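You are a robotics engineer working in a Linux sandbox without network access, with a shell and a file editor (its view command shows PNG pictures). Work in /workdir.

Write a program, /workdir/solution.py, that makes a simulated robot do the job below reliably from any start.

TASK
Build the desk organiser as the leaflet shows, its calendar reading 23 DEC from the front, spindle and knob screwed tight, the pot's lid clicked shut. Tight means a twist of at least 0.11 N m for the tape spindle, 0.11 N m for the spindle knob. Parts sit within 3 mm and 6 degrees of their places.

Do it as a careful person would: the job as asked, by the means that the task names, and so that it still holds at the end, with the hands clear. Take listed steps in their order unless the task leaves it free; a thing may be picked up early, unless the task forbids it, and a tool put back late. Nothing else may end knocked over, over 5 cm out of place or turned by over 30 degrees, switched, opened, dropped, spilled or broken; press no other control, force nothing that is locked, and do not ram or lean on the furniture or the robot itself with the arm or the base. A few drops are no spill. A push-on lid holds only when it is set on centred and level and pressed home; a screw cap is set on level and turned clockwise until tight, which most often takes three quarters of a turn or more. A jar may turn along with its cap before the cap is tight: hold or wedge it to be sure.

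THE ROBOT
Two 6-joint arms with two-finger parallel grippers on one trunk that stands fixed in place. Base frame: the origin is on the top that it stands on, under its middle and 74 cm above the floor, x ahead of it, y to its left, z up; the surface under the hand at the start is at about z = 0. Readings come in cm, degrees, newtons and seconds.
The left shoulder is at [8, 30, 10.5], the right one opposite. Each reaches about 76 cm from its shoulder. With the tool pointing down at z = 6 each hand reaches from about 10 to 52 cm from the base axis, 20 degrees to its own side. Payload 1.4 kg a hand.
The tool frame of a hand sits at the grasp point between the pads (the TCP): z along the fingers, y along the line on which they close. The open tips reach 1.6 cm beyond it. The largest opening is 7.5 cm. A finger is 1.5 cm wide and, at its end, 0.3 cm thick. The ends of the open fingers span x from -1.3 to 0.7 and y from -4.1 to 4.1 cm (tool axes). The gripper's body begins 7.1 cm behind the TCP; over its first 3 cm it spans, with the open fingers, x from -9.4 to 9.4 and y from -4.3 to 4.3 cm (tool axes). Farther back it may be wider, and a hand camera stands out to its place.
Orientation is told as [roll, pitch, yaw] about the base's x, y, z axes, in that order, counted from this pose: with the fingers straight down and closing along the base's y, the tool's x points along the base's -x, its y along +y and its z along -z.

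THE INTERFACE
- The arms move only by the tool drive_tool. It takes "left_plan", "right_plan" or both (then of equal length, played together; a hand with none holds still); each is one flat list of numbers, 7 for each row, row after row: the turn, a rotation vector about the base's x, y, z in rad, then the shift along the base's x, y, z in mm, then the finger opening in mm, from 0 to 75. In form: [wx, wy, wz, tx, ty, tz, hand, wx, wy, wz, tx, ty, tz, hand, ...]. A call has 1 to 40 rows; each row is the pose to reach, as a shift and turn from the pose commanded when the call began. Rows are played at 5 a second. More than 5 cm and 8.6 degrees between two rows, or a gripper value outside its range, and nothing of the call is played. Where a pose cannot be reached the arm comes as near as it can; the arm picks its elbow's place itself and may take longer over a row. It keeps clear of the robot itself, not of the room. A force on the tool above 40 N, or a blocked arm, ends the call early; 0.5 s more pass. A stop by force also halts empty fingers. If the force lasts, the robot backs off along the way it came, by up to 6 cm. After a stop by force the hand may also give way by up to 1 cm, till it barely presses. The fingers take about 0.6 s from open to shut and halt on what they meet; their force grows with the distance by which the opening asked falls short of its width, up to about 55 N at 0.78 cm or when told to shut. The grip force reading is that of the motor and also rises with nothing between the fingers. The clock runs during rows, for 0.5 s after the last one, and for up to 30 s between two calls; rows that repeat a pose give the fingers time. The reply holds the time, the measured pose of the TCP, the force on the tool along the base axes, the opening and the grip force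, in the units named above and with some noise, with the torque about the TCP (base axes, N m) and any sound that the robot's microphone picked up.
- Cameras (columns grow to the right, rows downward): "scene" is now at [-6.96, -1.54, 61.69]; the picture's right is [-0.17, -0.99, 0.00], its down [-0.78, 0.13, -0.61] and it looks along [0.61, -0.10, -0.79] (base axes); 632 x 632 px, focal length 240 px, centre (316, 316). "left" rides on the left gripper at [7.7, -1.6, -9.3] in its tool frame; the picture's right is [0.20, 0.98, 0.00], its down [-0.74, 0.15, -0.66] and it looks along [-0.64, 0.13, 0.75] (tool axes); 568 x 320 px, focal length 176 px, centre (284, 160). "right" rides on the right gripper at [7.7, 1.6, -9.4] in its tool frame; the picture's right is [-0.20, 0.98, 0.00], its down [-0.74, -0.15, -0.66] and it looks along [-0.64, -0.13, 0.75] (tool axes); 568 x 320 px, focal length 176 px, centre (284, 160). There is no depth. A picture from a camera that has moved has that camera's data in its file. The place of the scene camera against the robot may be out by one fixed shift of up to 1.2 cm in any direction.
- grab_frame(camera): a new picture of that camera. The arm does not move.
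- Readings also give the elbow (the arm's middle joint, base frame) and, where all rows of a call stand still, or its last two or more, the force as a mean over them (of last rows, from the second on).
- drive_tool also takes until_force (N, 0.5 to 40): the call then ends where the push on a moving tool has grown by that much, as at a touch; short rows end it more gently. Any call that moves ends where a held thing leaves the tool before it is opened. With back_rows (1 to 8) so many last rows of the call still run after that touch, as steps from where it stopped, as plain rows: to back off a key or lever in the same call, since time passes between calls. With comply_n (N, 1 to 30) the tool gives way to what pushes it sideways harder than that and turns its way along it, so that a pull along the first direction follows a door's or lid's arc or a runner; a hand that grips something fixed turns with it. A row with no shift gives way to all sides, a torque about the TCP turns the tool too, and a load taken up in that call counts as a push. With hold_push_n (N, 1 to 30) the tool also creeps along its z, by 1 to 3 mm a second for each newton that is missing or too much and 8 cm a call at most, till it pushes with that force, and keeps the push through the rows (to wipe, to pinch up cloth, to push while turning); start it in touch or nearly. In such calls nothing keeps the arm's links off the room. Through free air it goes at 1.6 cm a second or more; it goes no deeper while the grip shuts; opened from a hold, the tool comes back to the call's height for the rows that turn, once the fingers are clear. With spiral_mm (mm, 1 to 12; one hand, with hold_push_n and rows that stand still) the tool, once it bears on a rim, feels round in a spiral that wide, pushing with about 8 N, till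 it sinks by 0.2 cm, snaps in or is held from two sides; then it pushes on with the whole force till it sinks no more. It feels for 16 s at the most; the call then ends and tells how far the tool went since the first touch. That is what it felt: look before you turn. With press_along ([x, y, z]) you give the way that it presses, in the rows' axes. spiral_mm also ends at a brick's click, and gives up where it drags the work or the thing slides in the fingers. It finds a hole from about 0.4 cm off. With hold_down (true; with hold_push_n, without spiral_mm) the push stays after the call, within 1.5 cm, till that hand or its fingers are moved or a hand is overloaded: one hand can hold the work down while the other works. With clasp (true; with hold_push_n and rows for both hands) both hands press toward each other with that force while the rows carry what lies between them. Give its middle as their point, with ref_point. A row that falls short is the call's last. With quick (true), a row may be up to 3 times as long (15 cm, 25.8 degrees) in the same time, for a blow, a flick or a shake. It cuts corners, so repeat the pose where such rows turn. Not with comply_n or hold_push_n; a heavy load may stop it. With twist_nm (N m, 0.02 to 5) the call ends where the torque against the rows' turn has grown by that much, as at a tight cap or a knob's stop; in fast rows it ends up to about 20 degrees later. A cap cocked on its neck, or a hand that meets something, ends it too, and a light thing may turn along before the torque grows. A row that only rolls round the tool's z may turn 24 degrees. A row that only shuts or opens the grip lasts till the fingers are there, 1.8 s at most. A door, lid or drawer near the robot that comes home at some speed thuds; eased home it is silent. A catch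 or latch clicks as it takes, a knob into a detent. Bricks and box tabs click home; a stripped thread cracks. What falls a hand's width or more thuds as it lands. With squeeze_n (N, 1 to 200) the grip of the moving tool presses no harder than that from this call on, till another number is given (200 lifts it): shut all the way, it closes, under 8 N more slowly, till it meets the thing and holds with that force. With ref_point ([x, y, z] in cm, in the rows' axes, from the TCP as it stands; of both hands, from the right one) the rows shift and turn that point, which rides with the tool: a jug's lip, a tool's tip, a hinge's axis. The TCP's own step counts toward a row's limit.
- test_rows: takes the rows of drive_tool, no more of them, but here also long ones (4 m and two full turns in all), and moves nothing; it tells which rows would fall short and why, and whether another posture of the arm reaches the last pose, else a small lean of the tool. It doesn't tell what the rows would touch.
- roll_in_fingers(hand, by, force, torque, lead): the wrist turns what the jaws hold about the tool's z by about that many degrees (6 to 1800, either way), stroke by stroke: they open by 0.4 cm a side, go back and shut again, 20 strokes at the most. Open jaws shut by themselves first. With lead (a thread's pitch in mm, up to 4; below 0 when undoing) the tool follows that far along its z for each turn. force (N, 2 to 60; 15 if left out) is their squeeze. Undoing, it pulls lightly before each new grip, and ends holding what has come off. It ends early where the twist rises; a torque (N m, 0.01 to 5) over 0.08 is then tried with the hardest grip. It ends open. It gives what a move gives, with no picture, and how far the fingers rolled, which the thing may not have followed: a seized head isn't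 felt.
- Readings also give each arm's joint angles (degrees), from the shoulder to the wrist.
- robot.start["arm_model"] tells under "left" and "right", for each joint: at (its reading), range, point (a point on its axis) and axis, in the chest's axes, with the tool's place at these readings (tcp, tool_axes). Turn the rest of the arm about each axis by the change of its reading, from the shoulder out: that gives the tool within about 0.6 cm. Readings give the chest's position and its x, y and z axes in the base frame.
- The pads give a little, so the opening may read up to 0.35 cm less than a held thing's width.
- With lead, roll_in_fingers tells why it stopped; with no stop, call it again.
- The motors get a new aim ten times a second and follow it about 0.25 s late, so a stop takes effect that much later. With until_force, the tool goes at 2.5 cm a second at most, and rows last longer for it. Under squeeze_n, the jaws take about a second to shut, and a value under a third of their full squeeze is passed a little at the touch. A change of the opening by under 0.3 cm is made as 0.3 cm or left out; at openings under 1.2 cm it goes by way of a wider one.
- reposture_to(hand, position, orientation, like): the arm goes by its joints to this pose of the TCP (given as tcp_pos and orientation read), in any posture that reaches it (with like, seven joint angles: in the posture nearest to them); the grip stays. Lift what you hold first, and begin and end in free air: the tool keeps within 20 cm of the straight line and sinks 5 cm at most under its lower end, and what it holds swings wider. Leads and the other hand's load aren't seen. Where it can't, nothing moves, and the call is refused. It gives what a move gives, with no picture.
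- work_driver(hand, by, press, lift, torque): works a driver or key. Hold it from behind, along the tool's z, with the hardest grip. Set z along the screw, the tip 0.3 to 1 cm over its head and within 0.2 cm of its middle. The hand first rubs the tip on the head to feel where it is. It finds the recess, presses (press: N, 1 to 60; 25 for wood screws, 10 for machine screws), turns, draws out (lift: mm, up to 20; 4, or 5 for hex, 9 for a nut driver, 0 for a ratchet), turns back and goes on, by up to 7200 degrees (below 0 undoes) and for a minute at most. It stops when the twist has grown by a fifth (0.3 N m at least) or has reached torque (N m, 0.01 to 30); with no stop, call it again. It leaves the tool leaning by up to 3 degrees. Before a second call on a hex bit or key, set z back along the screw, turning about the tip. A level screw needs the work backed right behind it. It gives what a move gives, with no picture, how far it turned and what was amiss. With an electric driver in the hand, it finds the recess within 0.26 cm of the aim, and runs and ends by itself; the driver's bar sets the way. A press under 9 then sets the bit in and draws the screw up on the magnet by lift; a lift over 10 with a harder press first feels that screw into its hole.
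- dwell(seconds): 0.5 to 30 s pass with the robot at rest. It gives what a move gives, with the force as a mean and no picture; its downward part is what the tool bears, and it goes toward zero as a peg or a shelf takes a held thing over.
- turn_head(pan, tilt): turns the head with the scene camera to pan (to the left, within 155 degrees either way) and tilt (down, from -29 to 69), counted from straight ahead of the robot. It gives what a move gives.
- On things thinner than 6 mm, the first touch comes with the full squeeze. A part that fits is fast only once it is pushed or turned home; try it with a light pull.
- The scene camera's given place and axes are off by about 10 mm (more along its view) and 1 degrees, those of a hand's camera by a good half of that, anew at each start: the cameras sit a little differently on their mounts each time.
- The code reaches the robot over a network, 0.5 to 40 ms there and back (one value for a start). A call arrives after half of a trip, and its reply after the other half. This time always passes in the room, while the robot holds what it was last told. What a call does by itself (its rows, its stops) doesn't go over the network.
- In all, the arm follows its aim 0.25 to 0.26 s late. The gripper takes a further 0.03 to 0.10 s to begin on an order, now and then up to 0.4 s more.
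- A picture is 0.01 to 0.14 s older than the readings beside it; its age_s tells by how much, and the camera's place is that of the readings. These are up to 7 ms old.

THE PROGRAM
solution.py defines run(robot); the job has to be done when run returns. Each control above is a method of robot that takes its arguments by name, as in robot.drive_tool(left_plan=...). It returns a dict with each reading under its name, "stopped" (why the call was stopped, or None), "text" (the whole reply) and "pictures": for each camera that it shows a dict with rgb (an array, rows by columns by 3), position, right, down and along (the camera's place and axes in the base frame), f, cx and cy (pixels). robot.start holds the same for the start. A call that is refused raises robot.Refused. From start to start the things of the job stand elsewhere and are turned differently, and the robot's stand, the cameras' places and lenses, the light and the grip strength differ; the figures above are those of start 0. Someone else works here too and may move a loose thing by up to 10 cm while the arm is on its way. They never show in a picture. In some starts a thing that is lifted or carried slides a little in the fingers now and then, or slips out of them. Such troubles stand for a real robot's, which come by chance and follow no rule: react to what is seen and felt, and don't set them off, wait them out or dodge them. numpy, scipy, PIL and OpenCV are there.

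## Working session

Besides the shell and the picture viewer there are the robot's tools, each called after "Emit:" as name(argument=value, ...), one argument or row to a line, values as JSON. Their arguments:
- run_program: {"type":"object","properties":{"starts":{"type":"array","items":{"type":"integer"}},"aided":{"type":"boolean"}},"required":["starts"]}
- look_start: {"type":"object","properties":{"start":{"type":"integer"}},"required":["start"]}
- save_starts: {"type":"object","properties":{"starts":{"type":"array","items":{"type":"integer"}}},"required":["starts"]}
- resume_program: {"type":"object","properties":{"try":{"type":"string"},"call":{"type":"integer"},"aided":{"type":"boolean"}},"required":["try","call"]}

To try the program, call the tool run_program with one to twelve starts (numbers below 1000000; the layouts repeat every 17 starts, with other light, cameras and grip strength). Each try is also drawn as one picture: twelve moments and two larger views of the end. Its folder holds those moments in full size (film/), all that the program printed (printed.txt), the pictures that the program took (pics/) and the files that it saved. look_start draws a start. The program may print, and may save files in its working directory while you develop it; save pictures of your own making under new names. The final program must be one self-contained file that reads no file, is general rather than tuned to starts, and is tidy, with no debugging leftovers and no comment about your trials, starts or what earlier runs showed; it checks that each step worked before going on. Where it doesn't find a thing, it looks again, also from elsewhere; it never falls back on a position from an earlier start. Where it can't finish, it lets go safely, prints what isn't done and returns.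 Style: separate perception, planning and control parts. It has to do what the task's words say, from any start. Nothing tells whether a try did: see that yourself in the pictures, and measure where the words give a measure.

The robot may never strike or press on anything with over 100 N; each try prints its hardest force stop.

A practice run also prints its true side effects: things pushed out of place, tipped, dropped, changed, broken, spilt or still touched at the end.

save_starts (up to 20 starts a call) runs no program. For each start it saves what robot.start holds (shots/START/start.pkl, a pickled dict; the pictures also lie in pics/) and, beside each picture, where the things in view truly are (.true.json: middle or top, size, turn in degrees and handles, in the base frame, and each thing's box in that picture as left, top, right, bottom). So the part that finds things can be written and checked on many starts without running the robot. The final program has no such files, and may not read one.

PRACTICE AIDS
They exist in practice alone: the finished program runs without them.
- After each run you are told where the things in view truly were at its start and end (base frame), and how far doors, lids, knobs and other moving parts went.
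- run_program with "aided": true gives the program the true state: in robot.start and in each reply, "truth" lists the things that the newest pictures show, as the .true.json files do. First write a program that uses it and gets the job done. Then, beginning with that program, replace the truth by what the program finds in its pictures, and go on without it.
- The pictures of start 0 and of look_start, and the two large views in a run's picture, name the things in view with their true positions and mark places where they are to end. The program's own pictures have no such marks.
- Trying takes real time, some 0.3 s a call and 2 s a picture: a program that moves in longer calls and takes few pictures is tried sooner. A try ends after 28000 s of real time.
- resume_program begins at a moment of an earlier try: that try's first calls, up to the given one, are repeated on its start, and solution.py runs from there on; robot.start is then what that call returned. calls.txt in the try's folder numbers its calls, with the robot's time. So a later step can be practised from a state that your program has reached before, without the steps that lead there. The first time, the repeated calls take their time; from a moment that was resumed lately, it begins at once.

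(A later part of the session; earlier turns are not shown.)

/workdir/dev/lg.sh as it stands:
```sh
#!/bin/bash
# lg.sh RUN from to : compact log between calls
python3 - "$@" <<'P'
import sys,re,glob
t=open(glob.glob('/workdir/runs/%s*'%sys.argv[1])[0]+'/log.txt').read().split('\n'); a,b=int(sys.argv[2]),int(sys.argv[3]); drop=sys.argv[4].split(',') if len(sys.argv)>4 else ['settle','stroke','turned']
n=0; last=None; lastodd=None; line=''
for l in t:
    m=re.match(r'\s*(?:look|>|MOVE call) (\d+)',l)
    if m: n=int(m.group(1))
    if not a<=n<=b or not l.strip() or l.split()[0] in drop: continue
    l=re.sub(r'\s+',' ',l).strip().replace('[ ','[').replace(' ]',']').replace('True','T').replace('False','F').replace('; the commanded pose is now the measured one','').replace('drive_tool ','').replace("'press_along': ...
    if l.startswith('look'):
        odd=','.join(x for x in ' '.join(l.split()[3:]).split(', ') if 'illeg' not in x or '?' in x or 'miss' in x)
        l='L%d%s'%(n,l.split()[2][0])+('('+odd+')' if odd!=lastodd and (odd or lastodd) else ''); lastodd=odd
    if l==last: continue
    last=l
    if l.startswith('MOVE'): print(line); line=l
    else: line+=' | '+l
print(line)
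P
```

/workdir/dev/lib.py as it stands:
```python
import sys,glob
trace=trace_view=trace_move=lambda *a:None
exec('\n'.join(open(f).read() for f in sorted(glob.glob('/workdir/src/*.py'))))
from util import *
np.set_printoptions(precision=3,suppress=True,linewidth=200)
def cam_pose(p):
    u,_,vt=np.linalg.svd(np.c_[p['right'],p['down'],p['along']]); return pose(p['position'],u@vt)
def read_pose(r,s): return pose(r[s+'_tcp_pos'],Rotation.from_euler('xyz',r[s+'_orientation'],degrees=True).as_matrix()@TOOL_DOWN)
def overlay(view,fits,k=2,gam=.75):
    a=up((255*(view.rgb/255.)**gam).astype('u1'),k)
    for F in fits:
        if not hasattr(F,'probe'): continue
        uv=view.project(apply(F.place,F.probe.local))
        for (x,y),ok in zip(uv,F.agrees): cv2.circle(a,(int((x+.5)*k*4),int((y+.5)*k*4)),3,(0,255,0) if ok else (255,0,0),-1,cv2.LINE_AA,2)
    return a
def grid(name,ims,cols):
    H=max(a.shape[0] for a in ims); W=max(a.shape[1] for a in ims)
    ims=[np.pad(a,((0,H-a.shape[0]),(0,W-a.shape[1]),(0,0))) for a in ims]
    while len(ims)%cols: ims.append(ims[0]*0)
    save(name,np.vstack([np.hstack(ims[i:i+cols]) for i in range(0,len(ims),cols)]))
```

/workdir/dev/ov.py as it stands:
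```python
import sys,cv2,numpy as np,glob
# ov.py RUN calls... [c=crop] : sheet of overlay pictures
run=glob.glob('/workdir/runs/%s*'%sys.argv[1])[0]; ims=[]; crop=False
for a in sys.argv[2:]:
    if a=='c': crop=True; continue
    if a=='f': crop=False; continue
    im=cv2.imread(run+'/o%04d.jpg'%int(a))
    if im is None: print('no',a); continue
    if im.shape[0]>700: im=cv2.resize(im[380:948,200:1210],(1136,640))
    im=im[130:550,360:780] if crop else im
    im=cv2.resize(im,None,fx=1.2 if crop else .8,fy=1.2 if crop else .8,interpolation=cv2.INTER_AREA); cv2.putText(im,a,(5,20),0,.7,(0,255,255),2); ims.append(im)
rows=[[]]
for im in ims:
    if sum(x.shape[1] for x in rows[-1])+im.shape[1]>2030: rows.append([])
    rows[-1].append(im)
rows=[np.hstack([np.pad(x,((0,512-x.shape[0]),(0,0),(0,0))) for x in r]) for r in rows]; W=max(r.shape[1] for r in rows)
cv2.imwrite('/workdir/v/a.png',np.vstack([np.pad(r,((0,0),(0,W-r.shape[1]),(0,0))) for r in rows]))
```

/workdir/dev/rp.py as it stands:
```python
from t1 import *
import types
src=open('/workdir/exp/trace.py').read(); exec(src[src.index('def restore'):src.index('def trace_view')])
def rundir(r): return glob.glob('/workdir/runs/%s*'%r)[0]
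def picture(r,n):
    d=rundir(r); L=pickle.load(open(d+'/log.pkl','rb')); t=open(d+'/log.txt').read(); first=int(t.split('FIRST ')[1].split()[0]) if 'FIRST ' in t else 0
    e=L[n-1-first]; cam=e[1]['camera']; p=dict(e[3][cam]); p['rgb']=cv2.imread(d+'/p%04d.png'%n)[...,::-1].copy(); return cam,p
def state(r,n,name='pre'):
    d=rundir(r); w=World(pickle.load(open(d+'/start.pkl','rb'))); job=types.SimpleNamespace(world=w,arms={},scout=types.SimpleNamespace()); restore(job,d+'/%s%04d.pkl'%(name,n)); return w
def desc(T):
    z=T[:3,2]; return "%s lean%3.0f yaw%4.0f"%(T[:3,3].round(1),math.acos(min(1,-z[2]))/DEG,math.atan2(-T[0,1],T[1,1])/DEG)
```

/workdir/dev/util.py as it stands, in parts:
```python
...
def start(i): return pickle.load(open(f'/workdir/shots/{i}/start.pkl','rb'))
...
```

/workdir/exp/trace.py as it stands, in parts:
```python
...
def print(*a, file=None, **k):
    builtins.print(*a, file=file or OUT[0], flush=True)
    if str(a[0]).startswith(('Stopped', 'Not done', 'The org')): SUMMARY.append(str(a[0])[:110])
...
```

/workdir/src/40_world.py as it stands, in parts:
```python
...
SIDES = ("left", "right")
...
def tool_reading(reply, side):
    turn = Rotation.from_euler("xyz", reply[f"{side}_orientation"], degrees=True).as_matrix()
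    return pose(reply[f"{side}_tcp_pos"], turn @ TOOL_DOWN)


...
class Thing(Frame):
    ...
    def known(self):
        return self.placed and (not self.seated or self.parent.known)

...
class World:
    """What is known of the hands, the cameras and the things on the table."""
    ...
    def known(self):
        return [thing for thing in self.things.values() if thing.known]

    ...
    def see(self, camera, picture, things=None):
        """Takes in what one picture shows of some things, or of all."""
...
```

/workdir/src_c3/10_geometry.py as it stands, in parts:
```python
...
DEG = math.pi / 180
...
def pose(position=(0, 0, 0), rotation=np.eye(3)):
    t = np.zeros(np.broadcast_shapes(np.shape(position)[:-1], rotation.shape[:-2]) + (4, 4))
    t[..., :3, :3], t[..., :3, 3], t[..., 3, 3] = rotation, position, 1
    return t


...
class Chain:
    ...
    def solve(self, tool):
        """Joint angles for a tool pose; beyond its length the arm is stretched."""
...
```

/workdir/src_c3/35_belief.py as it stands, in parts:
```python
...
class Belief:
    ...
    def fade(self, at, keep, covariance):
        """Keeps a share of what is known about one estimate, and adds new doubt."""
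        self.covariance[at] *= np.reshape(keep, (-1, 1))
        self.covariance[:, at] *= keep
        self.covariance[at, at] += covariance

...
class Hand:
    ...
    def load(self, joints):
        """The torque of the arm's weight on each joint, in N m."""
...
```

Emit:
run_program(
  starts=[0,1,9,6,8,10],
)

```text
start 0: the program ran to its end; ended at 300 s after 160 calls; force stops 0; side effects: none; picture: runs/013_start0/film.png
truly, at the start (base frame, cm): organiser base middle [28.4, -18.3, 1.5], turned -89.0 degrees; letter divider middle [34.8, 32.1, 2.9], turned -94.0 degrees; letter divider middle [23.7, 33.0, 3.7], turned -94.0 degrees; letter divider middle [40.4, 31.7, 4.4], turned -94.0 degrees; letter divider middle [29.2, 32.5, 5.2], turned -94.0 degrees; pencil cup middle [39.3, -48.5, 5.3], turned 90.0 degrees; pencil cup middle [42.1, -60.5, 4.6], turned 132.0 degrees; pencil cup middle [39.3, -40.5, 3.8], turned 90.0 degrees; date cube middle [40.3, -12.2, 1.8], turned -155.0 degrees; date cube middle [30.5, 19.4, 3.4], turned -4.0 degrees; month bar middle [23.1, 20.0, 3.1], turned -94.0 degrees; clip pot middle [31.5, -39.2, 2.4], turned 90.0 degrees; tape roll middle [20.5, -54.0, 1.6], turned -178.0 degrees; tape roll middle [21.1, -43.1, 1.6], turned 99.0 degrees; tape roll middle [29.9, -65.0, 0.8], turned -1.0 degrees; clip pot lid middle [31.5, -45.4, 2.1], turned 90.0 degrees
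truly, at the end (base frame, cm): organiser base middle [28.4, -18.3, 1.5], turned -89.0 degrees; letter divider middle [23.5, -7.8, 3.3], turned 90.0 degrees; letter divider middle [26.7, -7.8, 4.1], turned 91.0 degrees; letter divider middle [29.9, -7.9, 4.8], turned 90.0 degrees; letter divider middle [33.1, -7.8, 5.6], turned 90.0 degrees; pencil cup middle [39.3, -48.5, 5.3], turned 90.0 degrees; pencil cup middle [42.1, -60.5, 4.6], turned 132.0 degrees; pencil cup middle [39.3, -40.5, 3.8], turned 90.0 degrees; date cube middle [40.3, -12.2, 1.8], turned -155.0 degrees; date cube middle [30.5, 19.4, 3.4], turned -4.0 degrees; month bar middle [23.1, 20.0, 3.1], turned -94.0 degrees; clip pot middle [31.5, -39.2, 2.4], turned 90.0 degrees; tape roll middle [20.5, -54.0, 1.6], turned -178.0 degrees; tape roll middle [21.1, -43.1, 1.6], turned 99.0 degrees; tape roll middle [29.9, -65.0, 0.8], turned -1.0 degrees; clip pot lid middle [31.5, -45.4, 2.1], turned 90.0 degrees
calls 160 t 300 rubs 3; 70 orange divider has slid in fingers; 112 yellow divider has slid in fingers; The organiser is built.

start 1: the program ran to its end; ended at 276 s after 153 calls; force stops 0; side effects: none; picture: runs/013_start1/film.png
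truly, at the start (base frame, cm): organiser base middle [27.5, -17.0, 1.5], turned -90.0 degrees; letter divider middle [34.3, 32.0, 2.9], turned -90.0 degrees; letter divider middle [23.1, 32.0, 3.7], turned -90.0 degrees; letter divider middle [39.9, 32.0, 4.4], turned -90.0 degrees; letter divider middle [28.7, 32.0, 5.2], turned -90.0 degrees; pencil cup middle [49.7, -57.4, 2.4], turned 86.0 degrees; pencil cup middle [21.2, -59.7, 4.6], turned 95.0 degrees; pencil cup middle [39.3, -34.9, 3.6], turned -65.0 degrees; date cube middle [43.1, 8.7, 1.8], turned 159.0 degrees; date cube middle [31.0, 19.0, 3.4], turned 0.0 degrees; month bar middle [23.5, 19.0, 3.1], turned -90.0 degrees; clip pot middle [31.5, -39.2, 2.4], turned 90.0 degrees; tape roll middle [43.4, -64.8, 0.8], turned 67.0 degrees; tape roll middle [23.7, -40.5, 1.6], turned 90.0 degrees; tape roll middle [40.1, -48.4, 1.6], turned 90.0 degrees; clip pot lid middle [31.5, -45.4, 2.1], turned 90.0 degrees
truly, at the end (base frame, cm): organiser base middle [27.5, -17.0, 1.5], turned -90.0 degrees; letter divider middle [22.7, -6.5, 3.3], turned -90.0 degrees; letter divider middle [25.9, -6.5, 4.1], turned 90.0 degrees; letter divider middle [29.1, -6.5, 4.8], turned 90.0 degrees; letter divider middle [32.3, -6.5, 5.6], turned 90.0 degrees; pencil cup middle [49.7, -57.4, 2.4], turned 86.0 degrees; pencil cup middle [21.2, -59.7, 4.6], turned 95.0 degrees; pencil cup middle [39.3, -34.9, 3.6], turned -65.0 degrees; date cube middle [43.1, 8.7, 1.8], turned 159.0 degrees; date cube middle [30.9, 19.0, 3.4], turned 0.0 degrees; month bar middle [23.4, 19.0, 3.1], turned -90.0 degrees; clip pot middle [31.5, -39.2, 2.4], turned 90.0 degrees; tape roll middle [43.4, -64.8, 0.8], turned 67.0 degrees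; tape roll middle [23.7, -40.5, 1.6], turned 90.0 degrees; tape roll middle [40.1, -48.4, 1.6], turned 90.0 degrees; clip pot lid middle [31.5, -45.4, 2.1], turned 90.0 degrees
calls 153 t 276 rubs 2; The organiser is built.

start 9: the program ran to its end; ended at 318 s after 164 calls; force stops 0; side effects: none; picture: runs/013_start9/film.png
truly, at the start (base frame, cm): organiser base middle [29.3, -16.4, 1.5], turned -94.0 degrees; letter divider middle [34.3, 32.0, 2.9], turned -90.0 degrees; letter divider middle [23.1, 32.0, 3.7], turned -90.0 degrees; letter divider middle [39.9, 32.0, 4.4], turned -90.0 degrees; letter divider middle [28.7, 32.0, 5.2], turned -90.0 degrees; pencil cup middle [38.1, -65.5, 4.5], turned 124.0 degrees; pencil cup middle [29.9, -66.0, 3.8], turned 9.0 degrees; pencil cup middle [23.3, -38.4, 3.8], turned 42.0 degrees; date cube middle [42.3, 16.1, 3.4], turned -9.0 degrees; date cube middle [31.0, 19.0, 3.4], turned 0.0 degrees; month bar middle [23.5, 19.0, 3.1], turned -90.0 degrees; clip pot middle [31.5, -39.2, 2.4], turned 90.0 degrees; tape roll middle [40.1, -52.6, 1.6], turned 170.0 degrees; tape roll middle [21.3, -64.8, 0.8], turned 155.0 degrees; tape roll middle [20.2, -49.7, 1.6], turned -116.0 degrees; clip pot lid middle [31.5, -45.4, 2.1], turned 90.0 degrees
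truly, at the end (base frame, cm): organiser base middle [29.3, -16.4, 1.5], turned -94.0 degrees; letter divider middle [25.3, -5.5, 3.3], turned -94.0 degrees; letter divider middle [28.5, -5.7, 4.1], turned 86.0 degrees; letter divider middle [31.7, -6.0, 4.8], turned 86.0 degrees; letter divider middle [34.9, -6.3, 5.6], turned 86.0 degrees; pencil cup middle [38.1, -65.5, 4.5], turned 124.0 degrees; pencil cup middle [29.9, -66.0, 3.8], turned 9.0 degrees; pencil cup middle [23.3, -38.4, 3.8], turned 42.0 degrees; date cube middle [42.3, 16.1, 3.4], turned -9.0 degrees; date cube middle [31.0, 19.0, 3.4], turned 0.0 degrees; month bar middle [23.5, 19.0, 3.1], turned -90.0 degrees; clip pot middle [31.5, -39.2, 2.4], turned 90.0 degrees; tape roll middle [40.1, -52.6, 1.6], turned 170.0 degrees; tape roll middle [21.3, -64.8, 0.8], turned 155.0 degrees; tape roll middle [20.2, -49.7, 1.6], turned -116.0 degrees; clip pot lid middle [31.5, -45.4, 2.1], turned 90.0 degrees
calls 164 t 317 rubs 0; The organiser is built.

start 6: the program ran to its end; ended at 364 s after 183 calls; force stops 0; side effects: none; picture: runs/013_start6/film.png
truly, at the start (base frame, cm): organiser base middle [29.8, -17.6, 1.5], turned -86.0 degrees; letter divider middle [33.6, 32.2, 2.9], turned -90.0 degrees; letter divider middle [22.4, 32.2, 3.7], turned -90.0 degrees; letter divider middle [39.2, 32.3, 4.4], turned -90.0 degrees; letter divider middle [28.0, 32.2, 5.2], turned -90.0 degrees; pencil cup middle [25.9, -64.6, 4.5], turned -34.0 degrees; pencil cup middle [44.8, -59.7, 4.2], turned -138.0 degrees; pencil cup middle [42.8, -34.3, 3.5], turned -71.0 degrees; date cube middle [49.3, 21.6, 1.8], turned -63.0 degrees; date cube middle [30.4, 19.2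, 3.4], turned 0.0 degrees; month bar middle [22.9, 19.2, 3.1], turned -90.0 degrees; clip pot middle [31.5, -39.2, 2.4], turned 90.0 degrees; tape roll middle [23.9, -48.5, 1.6], turned 57.0 degrees; tape roll middle [40.8, -47.8, 1.6], turned 42.0 degrees; clip pot lid middle [31.5, -45.4, 2.1], turned 90.0 degrees; tape spindle middle [31.5, -51.6, 3.8], turned 90.0 degrees
truly, at the end (base frame, cm): organiser base middle [29.8, -17.6, 1.5], turned -86.0 degrees; letter divider middle [24.4, -7.4, 3.3], turned 94.0 degrees; letter divider middle [27.6, -7.2, 4.1], turned 94.0 degrees; letter divider middle [30.8, -6.9, 4.8], turned 94.0 degrees; letter divider middle [33.9, -6.8, 5.6], turned 94.0 degrees; pencil cup middle [25.9, -64.6, 4.5], turned -34.0 degrees; pencil cup middle [44.8, -59.7, 4.2], turned -138.0 degrees; pencil cup middle [42.8, -34.3, 3.5], turned -71.0 degrees; date cube middle [49.3, 21.6, 1.8], turned -63.0 degrees; date cube middle [30.3, 19.2, 3.4], turned 1.0 degrees; month bar middle [22.8, 19.2, 3.1], turned -89.0 degrees; clip pot middle [31.5, -39.2, 2.4], turned 90.0 degrees; tape roll middle [23.9, -48.5, 1.6], turned 57.0 degrees; tape roll middle [40.8, -47.8, 1.6], turned 42.0 degrees; tape roll middle [34.3, -65.4, 0.8], turned 63.0 degrees; clip pot lid middle [31.5, -45.4, 2.1], turned 90.0 degrees
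calls 183 t 364 rubs 5; The organiser is built.

start 8: the program ran to its end; ended at 373 s after 199 calls; force stops 0; side effects: none; picture: runs/013_start8/film.png
truly, at the start (base frame, cm): organiser base middle [28.5, -16.2, 1.5], turned -92.0 degrees; letter divider middle [32.5, 33.0, 2.9], turned -88.0 degrees; letter divider middle [21.3, 32.6, 3.7], turned -88.0 degrees; letter divider middle [38.1, 33.1, 4.4], turned -88.0 degrees; letter divider middle [26.9, 32.8, 5.2], turned -88.0 degrees; pencil cup middle [39.9, -65.5, 4.5], turned 77.0 degrees; pencil cup middle [44.8, -55.5, 4.2], turned -169.0 degrees; pencil cup middle [41.9, -42.6, 3.8], turned -155.0 degrees; date cube middle [40.6, 15.3, 3.4], turned 74.0 degrees; date cube middle [29.6, 19.9, 3.4], turned 2.0 degrees; month bar middle [22.1, 19.6, 3.1], turned -88.0 degrees; clip pot middle [31.5, -39.2, 2.4], turned 90.0 degrees; tape roll middle [22.6, -65.5, 0.8], turned 136.0 degrees; tape roll middle [25.2, -56.5, 1.6], turned 155.0 degrees; tape roll middle [21.3, -47.3, 1.6], turned 176.0 degrees; clip pot lid middle [31.5, -45.4, 2.1], turned 90.0 degrees
truly, at the end (base frame, cm): organiser base middle [28.5, -16.2, 1.5], turned -92.0 degrees; letter divider middle [24.0, -5.6, 3.3], turned 88.0 degrees; letter divider middle [27.1, -5.6, 4.1], turned 88.0 degrees; letter divider middle [30.4, -5.7, 4.8], turned 88.0 degrees; letter divider middle [33.6, -5.8, 5.6], turned 89.0 degrees; pencil cup middle [39.9, -65.5, 4.5], turned 77.0 degrees; pencil cup middle [44.8, -55.5, 4.2], turned -169.0 degrees; pencil cup middle [41.9, -42.6, 3.8], turned -155.0 degrees; date cube middle [40.6, 15.3, 3.4], turned 74.0 degrees; date cube middle [29.5, 19.9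, 3.4], turned 2.0 degrees; month bar middle [22.1, 19.6, 3.1], turned -88.0 degrees; clip pot middle [31.5, -39.2, 2.4], turned 90.0 degrees; tape roll middle [22.6, -65.5, 0.8], turned 136.0 degrees; tape roll middle [25.2, -56.5, 1.6], turned 155.0 degrees; tape roll middle [21.3, -47.3, 1.6], turned 176.0 degrees; clip pot lid middle [31.5, -45.4, 2.1], turned 90.0 degrees
calls 199 t 373 rubs 9; The organiser is built.

start 10: the program ran to its end; ended at 259 s after 137 calls; force stops 0; side effects: none; picture: runs/013_start10/film.png
truly, at the start (base frame, cm): organiser base middle [28.5, -18.0, 1.5], turned -90.0 degrees; letter divider middle [32.8, 32.0, 2.9], turned -91.0 degrees; letter divider middle [21.6, 32.2, 3.7], turned -91.0 degrees; letter divider middle [38.4, 31.9, 4.4], turned -91.0 degrees; letter divider middle [27.2, 32.1, 5.2], turned -91.0 degrees; pencil cup middle [39.6, -46.8, 5.3], turned -74.0 degrees; pencil cup middle [45.6, -57.8, 4.1], turned 78.0 degrees; pencil cup middle [44.1, -39.0, 3.6], turned 146.0 degrees; date cube middle [39.6, -9.2, 1.8], turned -112.0 degrees; date cube middle [29.2, 19.1, 3.4], turned -1.0 degrees; month bar middle [21.7, 19.2, 3.1], turned -91.0 degrees; clip pot middle [31.5, -39.2, 2.4], turned 90.0 degrees; tape roll middle [45.0, -65.6, 0.8], turned -147.0 degrees; tape roll middle [23.7, -40.5, 1.6], turned 90.0 degrees; tape roll middle [24.7, -57.8, 1.6], turned 17.0 degrees; clip pot lid middle [31.5, -45.4, 2.1], turned 90.0 degrees
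truly, at the end (base frame, cm): organiser base middle [28.5, -18.0, 1.5], turned -90.0 degrees; letter divider middle [23.7, -7.5, 3.3], turned 90.0 degrees; letter divider middle [26.9, -7.5, 4.1], turned 90.0 degrees; letter divider middle [30.1, -7.5, 4.8], turned 91.0 degrees; letter divider middle [33.3, -7.5, 5.6], turned 90.0 degrees; pencil cup middle [39.6, -46.8, 5.3], turned -74.0 degrees; pencil cup middle [45.6, -57.8, 4.1], turned 78.0 degrees; pencil cup middle [44.1, -39.0, 3.6], turned 146.0 degrees; date cube middle [39.6, -9.2, 1.8], turned -112.0 degrees; date cube middle [29.3, 19.0, 3.4], turned -1.0 degrees; month bar middle [21.9, 19.2, 3.1], turned -91.0 degrees; clip pot middle [31.5, -39.2, 2.4], turned 90.0 degrees; tape roll middle [45.0, -65.6, 0.8], turned -147.0 degrees; tape roll middle [23.7, -40.5, 1.6], turned 90.0 degrees; tape roll middle [24.7, -57.8, 1.6], turned 17.0 degrees; clip pot lid middle [31.5, -45.4, 2.1], turned 90.0 degrees
calls 137 t 259 rubs 0; The organiser is built.
```

```bash
cd /workdir; dev/lg.sh 013_start0 20 125 settle,view,grasped | cut -c1-1800; echo; dev/lg.sh 013_start8 20 200 settle,view,grasped,scene | cut -c1-1800
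```

```text
 | L22l(teal divider?,orange divider?,yellow divider?,white divider?,month bar?:illegible) | L24l(teal divider?,orange divider?,yellow divider?,white divider?) | L26l(yellow divider?,white divider?) | L28l(white divider?) | L30l()
MOVE call 30 cpu 8 teal divider left [28.7 31.6 8.9] lean15 yaw87 -> [33.3 -8.6 9.2] lean15 yaw-88 seat | L32l | pick teal divider seen T [-0.01 0.03 -0.] [0.08 0.02 0.05] | gripped 0.51 0.6 | L40s | scene T T [0.13 0. -0.01 0.02 -1.08 0.06] [-0.3 -0.09 3.67] | L41l | held T T [0.11 -0. 0.02 -0.01 -0.61 0.09] [-0.33 -0.14 3.61] | L43s | scene T T [0.15 -0. 0.02 -0. -1.01 0.1] [0.31 -0.08 2.15] | L44l | held T T [0.12 -0. 0.03 -0.05 -0.52 0.09] [0.24 -0.16 2.18] | probe 0.87 [0.11 0.01 1.2] | rubbed [0.06 0.01 0.66] | slid [-0.05 0.08 0.58] | probe 0.2 [-0.03 0.13 0.04] | L54s | scene T T [0.12 -0. 0.03 -0.05 -0.44 0.12] [-0.07 0.1 0.07] | L55l | held T T [0.13 0. 0.03 0.01 -0.49 0.06] [-0.11 -0.01 0.11] | down T [-0.11 -0.01 0.05] | L59l | released T [0. 0. 0.] 0.17
MOVE call 59 cpu 9 orange divider left [39.9 30.9 7.4] lean8 yaw87 -> [30.1 -8.7 7.7] lean7 yaw-88 seat | L61l | pick orange divider seen T [0. 0. -0.] [-0. -0. -0.02] | gripped 0.51 0.6 | L69s | scene T T [0.42 0.29 -0.13 1.01 1.58 1.] [-0.27 -0.34 3.39] | L70l | held T T [0.28 -0.07 -0.59 0.67 1.5 0.15] [-0.13 -0.2 2.9] | SETBACK the orange divider has slid in the fingers
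MOVE call 70 cpu 10 orange divider left [29.8 -8.4 11.2] lean13 yaw-88 -> [30. -9. 8.3] lean6 yaw-89 seat | L72s | scene T T [0.34 -0.06 -0.52 0.63 1.4 0.19] [0.02 -0.1 3.63] | L73l | held T T [0.29 -0.06 -0.58 0.93 1.8 0.31] [-0.02 -0.2 3.6] | L75s | scene T T [0.34 -0.06 -0.55 0.91 1.47 0.31] [0.16 -0.01 2.09] | L76l | held T T [0.27 -0.08 -0.6 0.73 1.62 0.27] [0.11 -0.11 2.04] | probe 0.87 [0.22 0.05 0.93] | rubbed [0.27 0.07 0.9] | L83s | scene T T [0.3 -0.08 -0.58 0.7 1.45 0.28] [0.08 0.16 1.38] | L84l | held T T [0.28 -0.08 -0.61 0.68 1.38 0.27] [0.09 0.04 1.35] | down F [0.09 0.04 0.9] | L87s | scene T T [0.36 -0.08 -0.6 0.68 0.73 0.3] [0.21 0.01 2.29] | L88l | held T T [0.25 -0.09 -0.63 0.62 1.29 0.26] [0.24 -0.12 2.29] | probe 0.87 [0.07 -0.09 0.91] | rubbed [0.34 0.06 0.69] | slid [-0.02 0.12 0.59] | probe 0.2 [0.12 0.07 -0.24] | L99s | scene T T [0.27 -0.09 -0.62 0.63 1.15 0.26] [0. 0.12 -0.15] | L100l | held T T [0.26 -0.09 -0.68 0.65 1.08 0.26] [-0.01 0.01 -0.21] | down T [-0.01 0.01 -0.27] | L104l | released T [0.01 -0.01 -0.] 0.31
MOVE call 104 cpu 13 yellow divider left [23.1 31.9 5.9] lean7 yaw87 -> [26.9 -8.8 6.3] lean7 yaw-88 seat | L106l | pick yellow divider seen T [0. -0. -0.] [-0. 0. 0.03] | gripped 0.51 0.6 | L111s | scene T T [0.04 0.01 -0.04 0.12 -0.37 0.12] [0.2 -0.1 3.66] | L112l | held T T [-0.05 0.01 -0.48 0.94 0.68 -1.24] [0.25 -0.2 3.22] | SETBACK the yellow divider has slid in the fingers
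MOVE call 112 cpu 13 yellow divider left [26.7 -8.7 9.9] lean14 yaw-88 -> [26.8 -8.7 6.7] lean7 yaw-87 seat | L114s | scene T T [0.04 0.03 -0.35 0.83 0.53 -1.27] [0.04 -0.17 3.58] | L115l | held T T [-0.05 -0.03 -0.52 0.64 0.74 -0.85] [0.03 -0.16 3.43] | L117s | scene T T [-0.01 -0.03 -0.49 0.6 0.5 -0.84] [0.17 0.11 2.2] | L118l | held T T [-0.06 -0.06 -0.57 0.56 0.85 -0.57] [0.12 -0.01 2.11] | probe 0.87 [0.6 0.05 0.68] | slid [0.08 0.15 0.71] | probe 0.2 [0.11 0.08 -0.21] | L124s | scene T T [-0.05 -0.06 -0.56 0.57 0.8 -0.58] [-0. 0.11 -0.16] | L125l | held T T [-0.05 -0.07 -0.61 0.63 0.73 -0.46] [0.05 0.01 -0.21] | down T [0.05 0.01 -0.26]

 | L20l(white divider?) | L22l()
MOVE call 22 cpu 7 teal divider left [27.1 31.5 8.9] lean15 yaw91 -> [33.5 -7.2 9.2] lean15 yaw-92 seat | L24l | pick teal divider seen T [0.01 0.01 0.] [0.02 0.01 0.06] | gripped 0.5 0.6 | L30s | L31l | held T T [0.07 0.01 -0.05 0.05 -0.44 -0.13] [0.22 -0.25 3.64] | L33s | L34l | held T T [0.06 0. -0.07 0. -0.32 -0.15] [0.26 -0.22 1.99] | probe 0.87 [0.16 -0.07 1.07] | rubbed [0.14 0.07 0.91] | L40s | L41l | held T T [0.05 -0. -0.09 0. -0.18 -0.16] [0.12 0.01 1.46] | down F [0.12 0.01 0.97] | L44s | L45l | held T T [0.05 -0. -0.1 -0.01 -0.25 -0.17] [0.11 -0.15 2.43] | probe 0.87 [0.18 -0.22 1.04] | rubbed [0.18 -0.05 1.04] | L51s | L52l | held T T [0.05 -0.01 -0.11 -0. -0.17 -0.13] [0.29 -0.3 1.6] | down F [0.29 -0.3 1.13] | L55s | L56l | held T T [0.04 -0.01 -0.12 -0.02 -0.25 -0.12] [0.25 -0.34 2.28] | probe 0.87 [0.21 -0.06 1.01] | rubbed [0.31 -0.07 1.] | L61s | L62l | held T T [0.04 -0.01 -0.13 -0. -0.1 -0.09] [0.33 -0.23 1.6] | down F [0.33 -0.23 1.12] | L65s | L66l | held T T [0.06 -0.01 -0.11 -0.02 -0.24 -0.09] [0.22 -0.22 2.26] | probe 0.87 [0.23 -0.09 1.03] | rubbed [0.14 0.13 0.67] | slid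 [-0.09 0.08 0.66] | probe 0.2 [-0.02 0.06 -0.07] | L76s | L77l | held T T [0.06 -0.01 -0.12 0.04 -0.37 -0.06] [-0.02 -0.07 0.13] | down T [-0.02 -0.07 0.08] | L83l | released T [0. -0.01 0.] 0.18
MOVE call 83 cpu 11 orange divider left [38.3 31.7 7.4] lean7 yaw91 -> [30.2 -7.1 7.8] lean7 yaw-92 seat | L85l | pick orange divider seen T [0.01 0.01 -0.] [0.01 0.03 0.11] | gripped 0.5 0.6 | L90s | L91l | held T T [0.05 0.01 -0.07 0.03 -0.36 -0.01] [0.23 -0.32 3.75] | L93s | L94l | held T T [0.05 0. -0.09 -0.02 -0.34 0.01] [0.41 -0.26 2.22] | probe 0.87 [0.23 -0.15 1.1] | rubbed [0.22 -0.11 1.11] | L101s | L102l | held T T [0.04 -0. -0.11 -0.08 -0.22 0.02] [0.24 -0.23 1.68] | down F [0.24 -0.23 1.19] | L105s | L106l | held T T [0.01 -0.01 -0.18 -0.06 -0.22 0.] [0.44 -0.32 2.55] | probe 0.87 [0.29 -0.09 1.03] | rubbed [0.21 0.07 0.65] | slid [-0.08 0.14 0.61] | probe 0.2 [-0.03 0.11 -0.16] | L114s | L115l | held T T [0.02 -0.01 -0.19 -0.03 -0.25 0.02] [-0.01 -0.04 -0.03] | down T [-0.01 -0.04 -0.09] | L118l | released T [-0. -0.01 -0.01] 0.14
MOVE call 118 cpu 13 yellow divider left [21.4 31.3 5.9] lean7 yaw91 -> [27. -7. 6.3] lean7 yaw-92 seat | L120l | pick yellow divider seen T [0. 0. -0.] [0.03 0.01 0.07] | gripped 0.5 0.6 | L125s | L126l | held T T [0.07 0.01 -0.06 0.05 -0.57 -0.08] [0.39 -0.29 3.76] | L128s | L129l | held T T [0.07 -0. -0.08 -0.07 -0.58 -0.05] [0.39 -0.23 2.28] | probe 0.87 [0.29 0.21 0.78] | slid [-0.06 0.08 0.81] | probe 0.2 [-0.02 0.07 0.08] | L137s | L138l | held T T [0.08 -0. -0.09 -0.09 -0.67 -0.06] [-0.02 -0.05 0.16] | down T [-0.02 -0.05 0.13] | L142l | released T [0.01 -0.03 0.] 0.13
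MOVE call 142 cpu 15 white divider left [32.6 31.6 4.4] lean0 yaw91 -> [23.8 -6.9 4.8] lean0 yaw-92 seat | L144l | pick white divider seen T [0.01 0.01 -0.] [0.02 0.01 0.06] | gripped 0.5 0.6 | L150s | L151l | held T T [0.09 -0. -0.04 -0.13 -0.85 0.] [0.27 -0.09 3.83] | L153s | L154l | held T T [0.09 -0. -0.07 -0.05 -0.95 -0.01] [0.39 -0.13 2.06] | probe 0.87 [0.48 -0.03 1.16] | rubbed [0.42 0.06 1.11] | L160s | L161l | held T T [0.08 -0.01 -0.09 -0.09 -0.76 0.01] [0.54 -0.21 1.69] | down F [0.54 -0.21 1.16] | L164s | L165l | held T T [0.08 -0.01 -0.09 -0.13 -0.87 0.03] [0.6 -0.26 2.54] | probe 0.87 [0.43 -0.03 1.11] | rubbed [0.49 -0.06 1.1] | L171s | L172l | held T T [0.07 -0.02 -0.12 -0.11 -0.88 0.06] [0.62 -0.34 1.62] | down F [0.62 -0.34 1.13] | L175s | L176l | held T T [0.05 -0.02 -0.17 -0.09 -0.95 0.07] [0.62 -0.42 2.2] | probe 0.87 [0.47 -0. 1.03] | rubbed [0.38 0.09 0.75] | slid [-0.07 0.1 0.73] | probe 0.2 [-0.02 0.1 -0.06] | L185s | L186l | held T T [0.06 -0.02 -0.19 -0.03 -0.71 0.06] [0.03 -0.06 0.] | down T [0.03 -0.06 -0.07] | L190l | released T [0. -0.03 -0.01] 0.15 | L193l | L195l | L198r | final teal divider T [0.02 0.03 0.02] 0.2 | final orange divider T [0.01 0.01 0.] 0.27 | final yellow divider T [0. -0.02 0.01] 0.31 | final white divider T [0.01 -0.03 0.02] 0.09 | The organiser is built. | calls 199 cpu 19.814154856 {'drive_tool': 391, 'grab_frame': 62}
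```

```bash
cd /workdir/dev; cat t1.py | head -20; cat > bl.py <<'P'
from rp import *
rows=[]
for run in sys.argv[1:]:
    d=rundir(run); R=[]
    for f in sorted(glob.glob(d+'/pre*.pkl')):
        n=int(f[-8:-4]); cam,p=picture(run,n)
        if cam=='scene' or n<30: continue
        w=state(run,n); S=pickle.load(open(f,'rb')); h=w.hands[cam]; lead=(S['arms'][cam][0]-h.joints)/DEG; e0=h.errors[12:18].copy()
        w.see(cam,p,[t for t in w.known() if t.fixture])
        R.append(np.r_[n,lead,h.errors[12:18]/DEG,e0/DEG])
    R=np.array(R); rows.append(R)
    print(run,len(R),'corr',[round(np.corrcoef(np.sign(R[:,1+j]),R[:,7+j])[0,1],2) for j in range(6)],'slope',np.array([np.polyfit(np.sign(R[:,1+j]),R[:,7+j],1)[0] for j in range(6)]).round(3),'mean',R[:,7:13].mean(0).round(3),'sd',R[:,7:13].std(0).round(3))
    if run==sys.argv[1]: print(R[:,[0,1,7,13]].round(2).tolist())
P
OMP_NUM_THREADS=1 python3 bl.py 013_start8 013_start6 013_start0 013_start9
```

```text
from lib import *
import time
NAME={'organiser base':'base','month bar':'month bar','clip pot':'pot','clip pot lid':'lid','tape spindle':'spindle'}
def compare(w,tr):
    o=[]
    for t in w.things.values():
        if not t.known: o.append(t.name+':MISSING'); continue
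        key={'base':'base','divider':'divider','cup':'cup','cube':'cube','bar':'bar','pot':'clip pot','roll':'roll','lid':'lid','spindle':'spindle'}.get(t.name.split()[-1])
        c=[x for x in tr if key and x['name'].endswith(key)]
        if not c: continue
        b=w.base.pose; tb=tr[0]; G=pose(tb['centre'][:2]+[0],rot_z(tb['yaw']*DEG))@inverse(b)
        d=min(norm((apply(G,t.pose[:3,3])-x['centre'])[:2]) for x in c)
        if d>.7: o.append('%s:%.1f%s'%(t.name,d,t.pose[:3,3].round(1)))
        if not t.legible and 'cube' in t.name+'' or (not t.legible and 'bar' in t.name): o.append(t.name+':illegible')
    return ' '.join(o)
def show(w,v,k=2):
    a=up((255*(v.rgb/255.)**.75).astype('u1'),k); C=w.cameras[v.camera].pose
    for t in w.known():
        Zp=inverse(C)@t.pose; pr=EdgeProbe(v,t.shape,Zp,C[2,:3],w.blockers(v,t))
        for x,y in v.project(apply(Zp,pr.local)): cv2.circle(a,(int((x+.5)*k*4),int((y+.5)*k*4)),3,(0,255,0) if t.seen==w.looks else (255,0,0),-1,cv2.LINE_AA,2)
013_start8 34 corr [np.float64(-0.68), np.float64(-0.54), np.float64(0.06), np.float64(0.03), np.float64(-0.28), np.float64(0.39)] slope [-0.07  -0.006  0.001  0.001 -0.012  0.008] mean [ 0.029 -0.006 -0.005 -0.012 -0.018 -0.012] sd [0.102 0.011 0.008 0.022 0.04  0.021]
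[[31.0, 0.18, -0.03, -0.05], [34.0, 0.18, -0.03, -0.05], [41.0, -0.24, 0.22, 0.06], [45.0, -0.18, 0.18, 0.09], [52.0, 0.19, 0.03, -0.0], [56.0, 0.16, -0.0, -0.01], [62.0, -0.03, 0.13, 0.05], [66.0, -0.07, 0.15, 0.07], [77.0, -0.01, 0.13, 0.07], [83.0, -0.02, 0.14, 0.02], [85.0, 0.18, -0.12, 0.0], [91.0, 0.07, -0.07, -0.1], [94.0, 0.08, -0.08, -0.09], [102.0, -0.07, 0.13, 0.02], [106.0, 0.02, -0.06, -0.03], [115.0, -0.3, 0.13, 0.04], [118.0, -0.03, -0.01, 0.02], [120.0, 0.0, -0.08, -0.0], [126.0, 0.13, -0.05, -0.08], [129.0, 0.18, -0.05, -0.08], [138.0, -0.19, 0.12, 0.05], [142.0, -0.09, -0.03, 0.03], [144.0, 0.18, -0.06, -0.0], [151.0, -0.18, 0.15, 0.01], [154.0, 0.01, 0.12, 0.01], [161.0, -0.1, -0.02, -0.04], [165.0, 0.09, 0.16, 0.0], [172.0, 0.1, 0.05, -0.03], [176.0, 0.18, -0.14, -0.06], [186.0, -0.21, 0.13, -0.01], [190.0, 0.05, -0.11, 0.02], [193.0, 0.01, -0.09, -0.0], [195.0, -0.14, 0.05, -0.0], [198.0, 0.18, 0.01, -0.0]]
013_start6 31 corr [np.float64(-0.66), np.float64(-0.46), np.float64(0.01), np.float64(-0.09), np.float64(-0.1), np.float64(-0.33)] slope [-0.055 -0.01   0.    -0.004 -0.006 -0.009] mean [ 0.025 -0.004 -0.005 -0.016  0.01  -0.005] sd [0.083 0.021 0.016 0.039 0.057 0.025]
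013_start0 28 corr [np.float64(-0.52), np.float64(-0.46), np.float64(0.01), np.float64(-0.37), np.float64(-0.1), np.float64(-0.09)] slope [-0.033 -0.006  0.    -0.017 -0.003 -0.002] mean [ 0.024  0.002 -0.002 -0.025 -0.005 -0.007] sd [0.061 0.012 0.013 0.046 0.026 0.023]
013_start9 35 corr [np.float64(-0.58), np.float64(-0.36), np.float64(-0.05), np.float64(0.06), np.float64(-0.16), np.float64(0.04)] slope [-0.045 -0.004 -0.001  0.002 -0.005  0.001] mean [-0.001  0.001 -0.002 -0.022  0.008 -0.017] sd [0.075 0.012 0.013 0.037 0.03  0.03 ]
```

```bash
cd /workdir/dev; cat > bl2.py <<'P'
from rp import *
def history(run):
    d=rundir(run); L=pickle.load(open(d+'/log.pkl','rb')); st=pickle.load(open(d+'/start.pkl','rb')); w=World(st)
    cmd={s:tool_reading(st,s) for s in SIDES}; ev={s:[] for s in SIDES}
    for n,(name,kw,r,pics) in enumerate(L,1):
        if name!='drive_tool': continue
        for s in SIDES:
            if s+'_plan' in kw:
                P=np.reshape(kw[s+'_plan'],(-1,7)); T=pose(cmd[s][:3,3]+P[:,3:6]/10,Rotation.from_rotvec(P[:,:3]).as_matrix()@cmd[s][:3,:3])
                ch=w.hands[s].chain; q=ch.solve(tool_reading(r,s)); ev[s].append((n,ch.solve(T),q)); cmd[s]=tool_reading(r,s) if r['stopped'] else T[-1]
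    return ev
def predict(ev,n,j,tr,B):
    L=ev[0][2][j]
    for m,rows,q in ev:
        if m>n: break
        off=rows[-1,j]-q[j]; off-=np.clip(off,-1.3*tr,1.3*tr)
        for c in rows[:,j]-off: L=np.clip(L,c-tr-B,c+tr+B)
        L=np.clip(L,q[j]-B,q[j]+B); b=L-q[j]
    return b/B
if __name__=='__main__':
  for run in sys.argv[1:]:
    d=rundir(run); R=[]; ev=history(run)
    for f in sorted(glob.glob(d+'/pre*.pkl')):
        n=int(f[-8:-4]); cam,p=picture(run,n)
        if cam=='scene' or n<30: continue
        w=state(run,n); h=w.hands[cam]; w.belief.fade(h.slack,1.0,np.diag(np.array([.2,0,0,0,0,0])*DEG)**2)
        w.see(cam,p,[t for t in w.known() if t.fixture])
        R.append(np.r_[h.errors[12]/DEG,[predict(ev[cam],n,0,.15*DEG,B*DEG) for B in (.02,.06,.1,.15,.2,.3)],n,cam=='left'])
    R=np.array(R); R=R[R[:,-1]==1]
    print(run,len(R),'sd %.3f'%R[:,0].std(),'corr',np.array([np.corrcoef(R[:,0],R[:,k])[0,1] for k in range(1,7)]).round(2),'slope',np.array([np.polyfit(R[:,k],R[:,0],1)[0] for k in range(1,7)]).round(3))
    if run==sys.argv[1]: print(R[:,[7,3,0]].round(2).tolist())
P
OMP_NUM_THREADS=1 python3 bl2.py 013_start8 013_start6 013_start0 013_start9 013_start1 013_start10
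```

```text
013_start8 33 sd 0.114 corr [0.18 0.72 0.81 0.88 0.9  0.85] slope [0.021 0.104 0.116 0.125 0.132 0.126]
[[31.0, -0.55, -0.03], [34.0, -0.55, -0.03], [41.0, 0.08, 0.25], [45.0, 0.68, 0.2], [52.0, -0.86, 0.03], [56.0, -1.0, -0.0], [62.0, 1.0, 0.14], [66.0, 1.0, 0.17], [77.0, 1.0, 0.14], [83.0, -0.15, 0.15], [85.0, -1.0, -0.16], [91.0, -0.6, -0.07], [94.0, -0.56, -0.08], [102.0, 1.0, 0.15], [106.0, -0.78, -0.07], [115.0, 0.67, 0.14], [118.0, -1.0, -0.02], [120.0, -1.0, -0.09], [126.0, -0.75, -0.05], [129.0, -0.55, -0.05], [138.0, 1.0, 0.14], [142.0, -1.0, -0.04], [144.0, -1.0, -0.08], [151.0, 1.0, 0.16], [154.0, 0.51, 0.13], [161.0, -1.0, -0.01], [165.0, 1.0, 0.17], [172.0, -0.1, 0.06], [176.0, -0.55, -0.15], [186.0, 1.0, 0.15], [190.0, -0.55, -0.13], [193.0, -0.55, -0.1], [195.0, 1.0, 0.06]]
013_start6 30 sd 0.101 corr [0.51 0.81 0.83 0.83 0.82 0.76] slope [0.06  0.095 0.096 0.097 0.103 0.097]
013_start0 27 sd 0.068 corr [0.26 0.59 0.55 0.47 0.43 0.35] slope [0.019 0.051 0.046 0.041 0.037 0.031]
013_start9 25 sd 0.096 corr [0.45 0.6  0.66 0.66 0.65 0.63] slope [0.046 0.067 0.074 0.074 0.071 0.067]
013_start1 21 sd 0.095 corr [0.01 0.38 0.5  0.58 0.57 0.46] slope [0.001 0.042 0.058 0.068 0.067 0.054]
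013_start10 21 sd 0.095 corr [0.01 0.38 0.5  0.58 0.57 0.46] slope [0.001 0.042 0.058 0.068 0.067 0.054]
```

```bash
cd /workdir/dev; sed -i "s|^def rundir(r): .*|def rundir(r): return sorted(glob.glob('/workdir/runs/%s*'%r),key=len)[0]|" rp.py; sed -i "s|glob.glob('/workdir/runs/%s\*'%sys.argv\[1\])\[0\]|sorted(glob.glob('/workdir/runs/%s*'%sys.argv[1]),key=len)[0]|" lg.sh; grep -n "glob" ov.py | head -3; cat > bl3.py <<'P'
from bl2 import *
def pred(ev,n,j,tr,B,mode):
    L=m=None
    for k,rows,q in ev:
        if k>n: break
        if L is None: L=m=q[j]
        if mode==0: ms=[q[j]]
        elif mode==1: ms=rows[:,j]-rows[-1,j]+q[j]
        else:
            ms=[]; x=m
            for c in rows[:,j]: x=np.clip(x,c-tr,c+tr); ms.append(x)
            ms=np.array(ms)+np.linspace(0,q[j]-x,len(ms)+1)[1:]
        for x in ms: L=np.clip(L,x-B,x+B)
        m=q[j]
    return (L-m)/B
for run in sys.argv[1:]:
    d=rundir(run); R=[]; ev=history(run); lead=[]
    for f in sorted(glob.glob(d+'/pre*.pkl')):
        n=int(f[-8:-4]); cam,p=picture(run,n)
        if cam!='left' or n<30: continue
        w=state(run,n); h=w.hands[cam]; w.belief.fade(h.slack,1.0,np.diag(np.array([.2,0,0,0,0,0])*DEG)**2)
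        w.see(cam,p,[t for t in w.known() if t.fixture])
        R.append(np.r_[h.errors[12]/DEG,[pred(ev[cam],n,0,.15*DEG,B*DEG,mode) for mode in (0,1,2) for B in (.07,.11,.16)]])
    R=np.array(R)
    lead=np.array([(rows[-1]-q)/DEG*np.sign(rows[-1]-rows[max(len(rows)-6,0)]) for k,rows,q in ev['left'] if len(rows)>12 and abs(rows[-1,0]-rows[-6,0])>1*DEG])
    print(run,len(R),'sd %.3f'%R[:,0].std(),'corr',np.array([np.corrcoef(R[:,0],R[:,k])[0,1] for k in range(1,10)]).round(2),'slope %.3f'%np.polyfit(R[:,8],R[:,0],1)[0],'trail',np.median(lead,0).round(2),lead[:,0].std().round(2))
P
OMP_NUM_THREADS=1 python3 bl3.py 013_start8 013_start6 013_start0 013_start9 013_start1 013_start10
```

```text
1:import sys,cv2,numpy as np,glob
3:run=glob.glob('/workdir/runs/%s*'%sys.argv[1])[0]; ims=[]; crop=False
013_start8 33 sd 0.114 corr [0.7  0.67 0.61 0.82 0.82 0.82 0.89 0.91 0.92] slope 0.114 trail [ 0.1   0.17 -0.07  0.13  0.19  0.2 ] 0.16
013_start6 30 sd 0.101 corr [0.73 0.74 0.7  0.84 0.83 0.8  0.84 0.85 0.84] slope 0.094 trail [0.14 0.2  0.21 0.2  0.14 0.23] 0.11
013_start0 27 sd 0.068 corr [0.49 0.45 0.37 0.54 0.52 0.42 0.61 0.6  0.51] slope 0.045 trail [ 0.2   0.29 -0.08  0.04  0.16  0.2 ] 0.13
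013_start9 25 sd 0.096 corr [0.26 0.29 0.28 0.61 0.66 0.66 0.62 0.66 0.66] slope 0.071 trail [0.13 0.31 0.12 0.14 0.34 0.37] 0.19
013_start1 25 sd 0.093 corr [0.64 0.64 0.61 0.94 0.94 0.91 0.95 0.95 0.9 ] slope 0.104 trail [0.19 0.23 0.15 0.25 0.16 0.1 ] 0.1
013_start10 21 sd 0.095 corr [0.31 0.32 0.32 0.51 0.52 0.51 0.46 0.55 0.59] slope 0.060 trail [ 0.19 -0.03  0.13  0.19  0.08  0.23] 0.13
```

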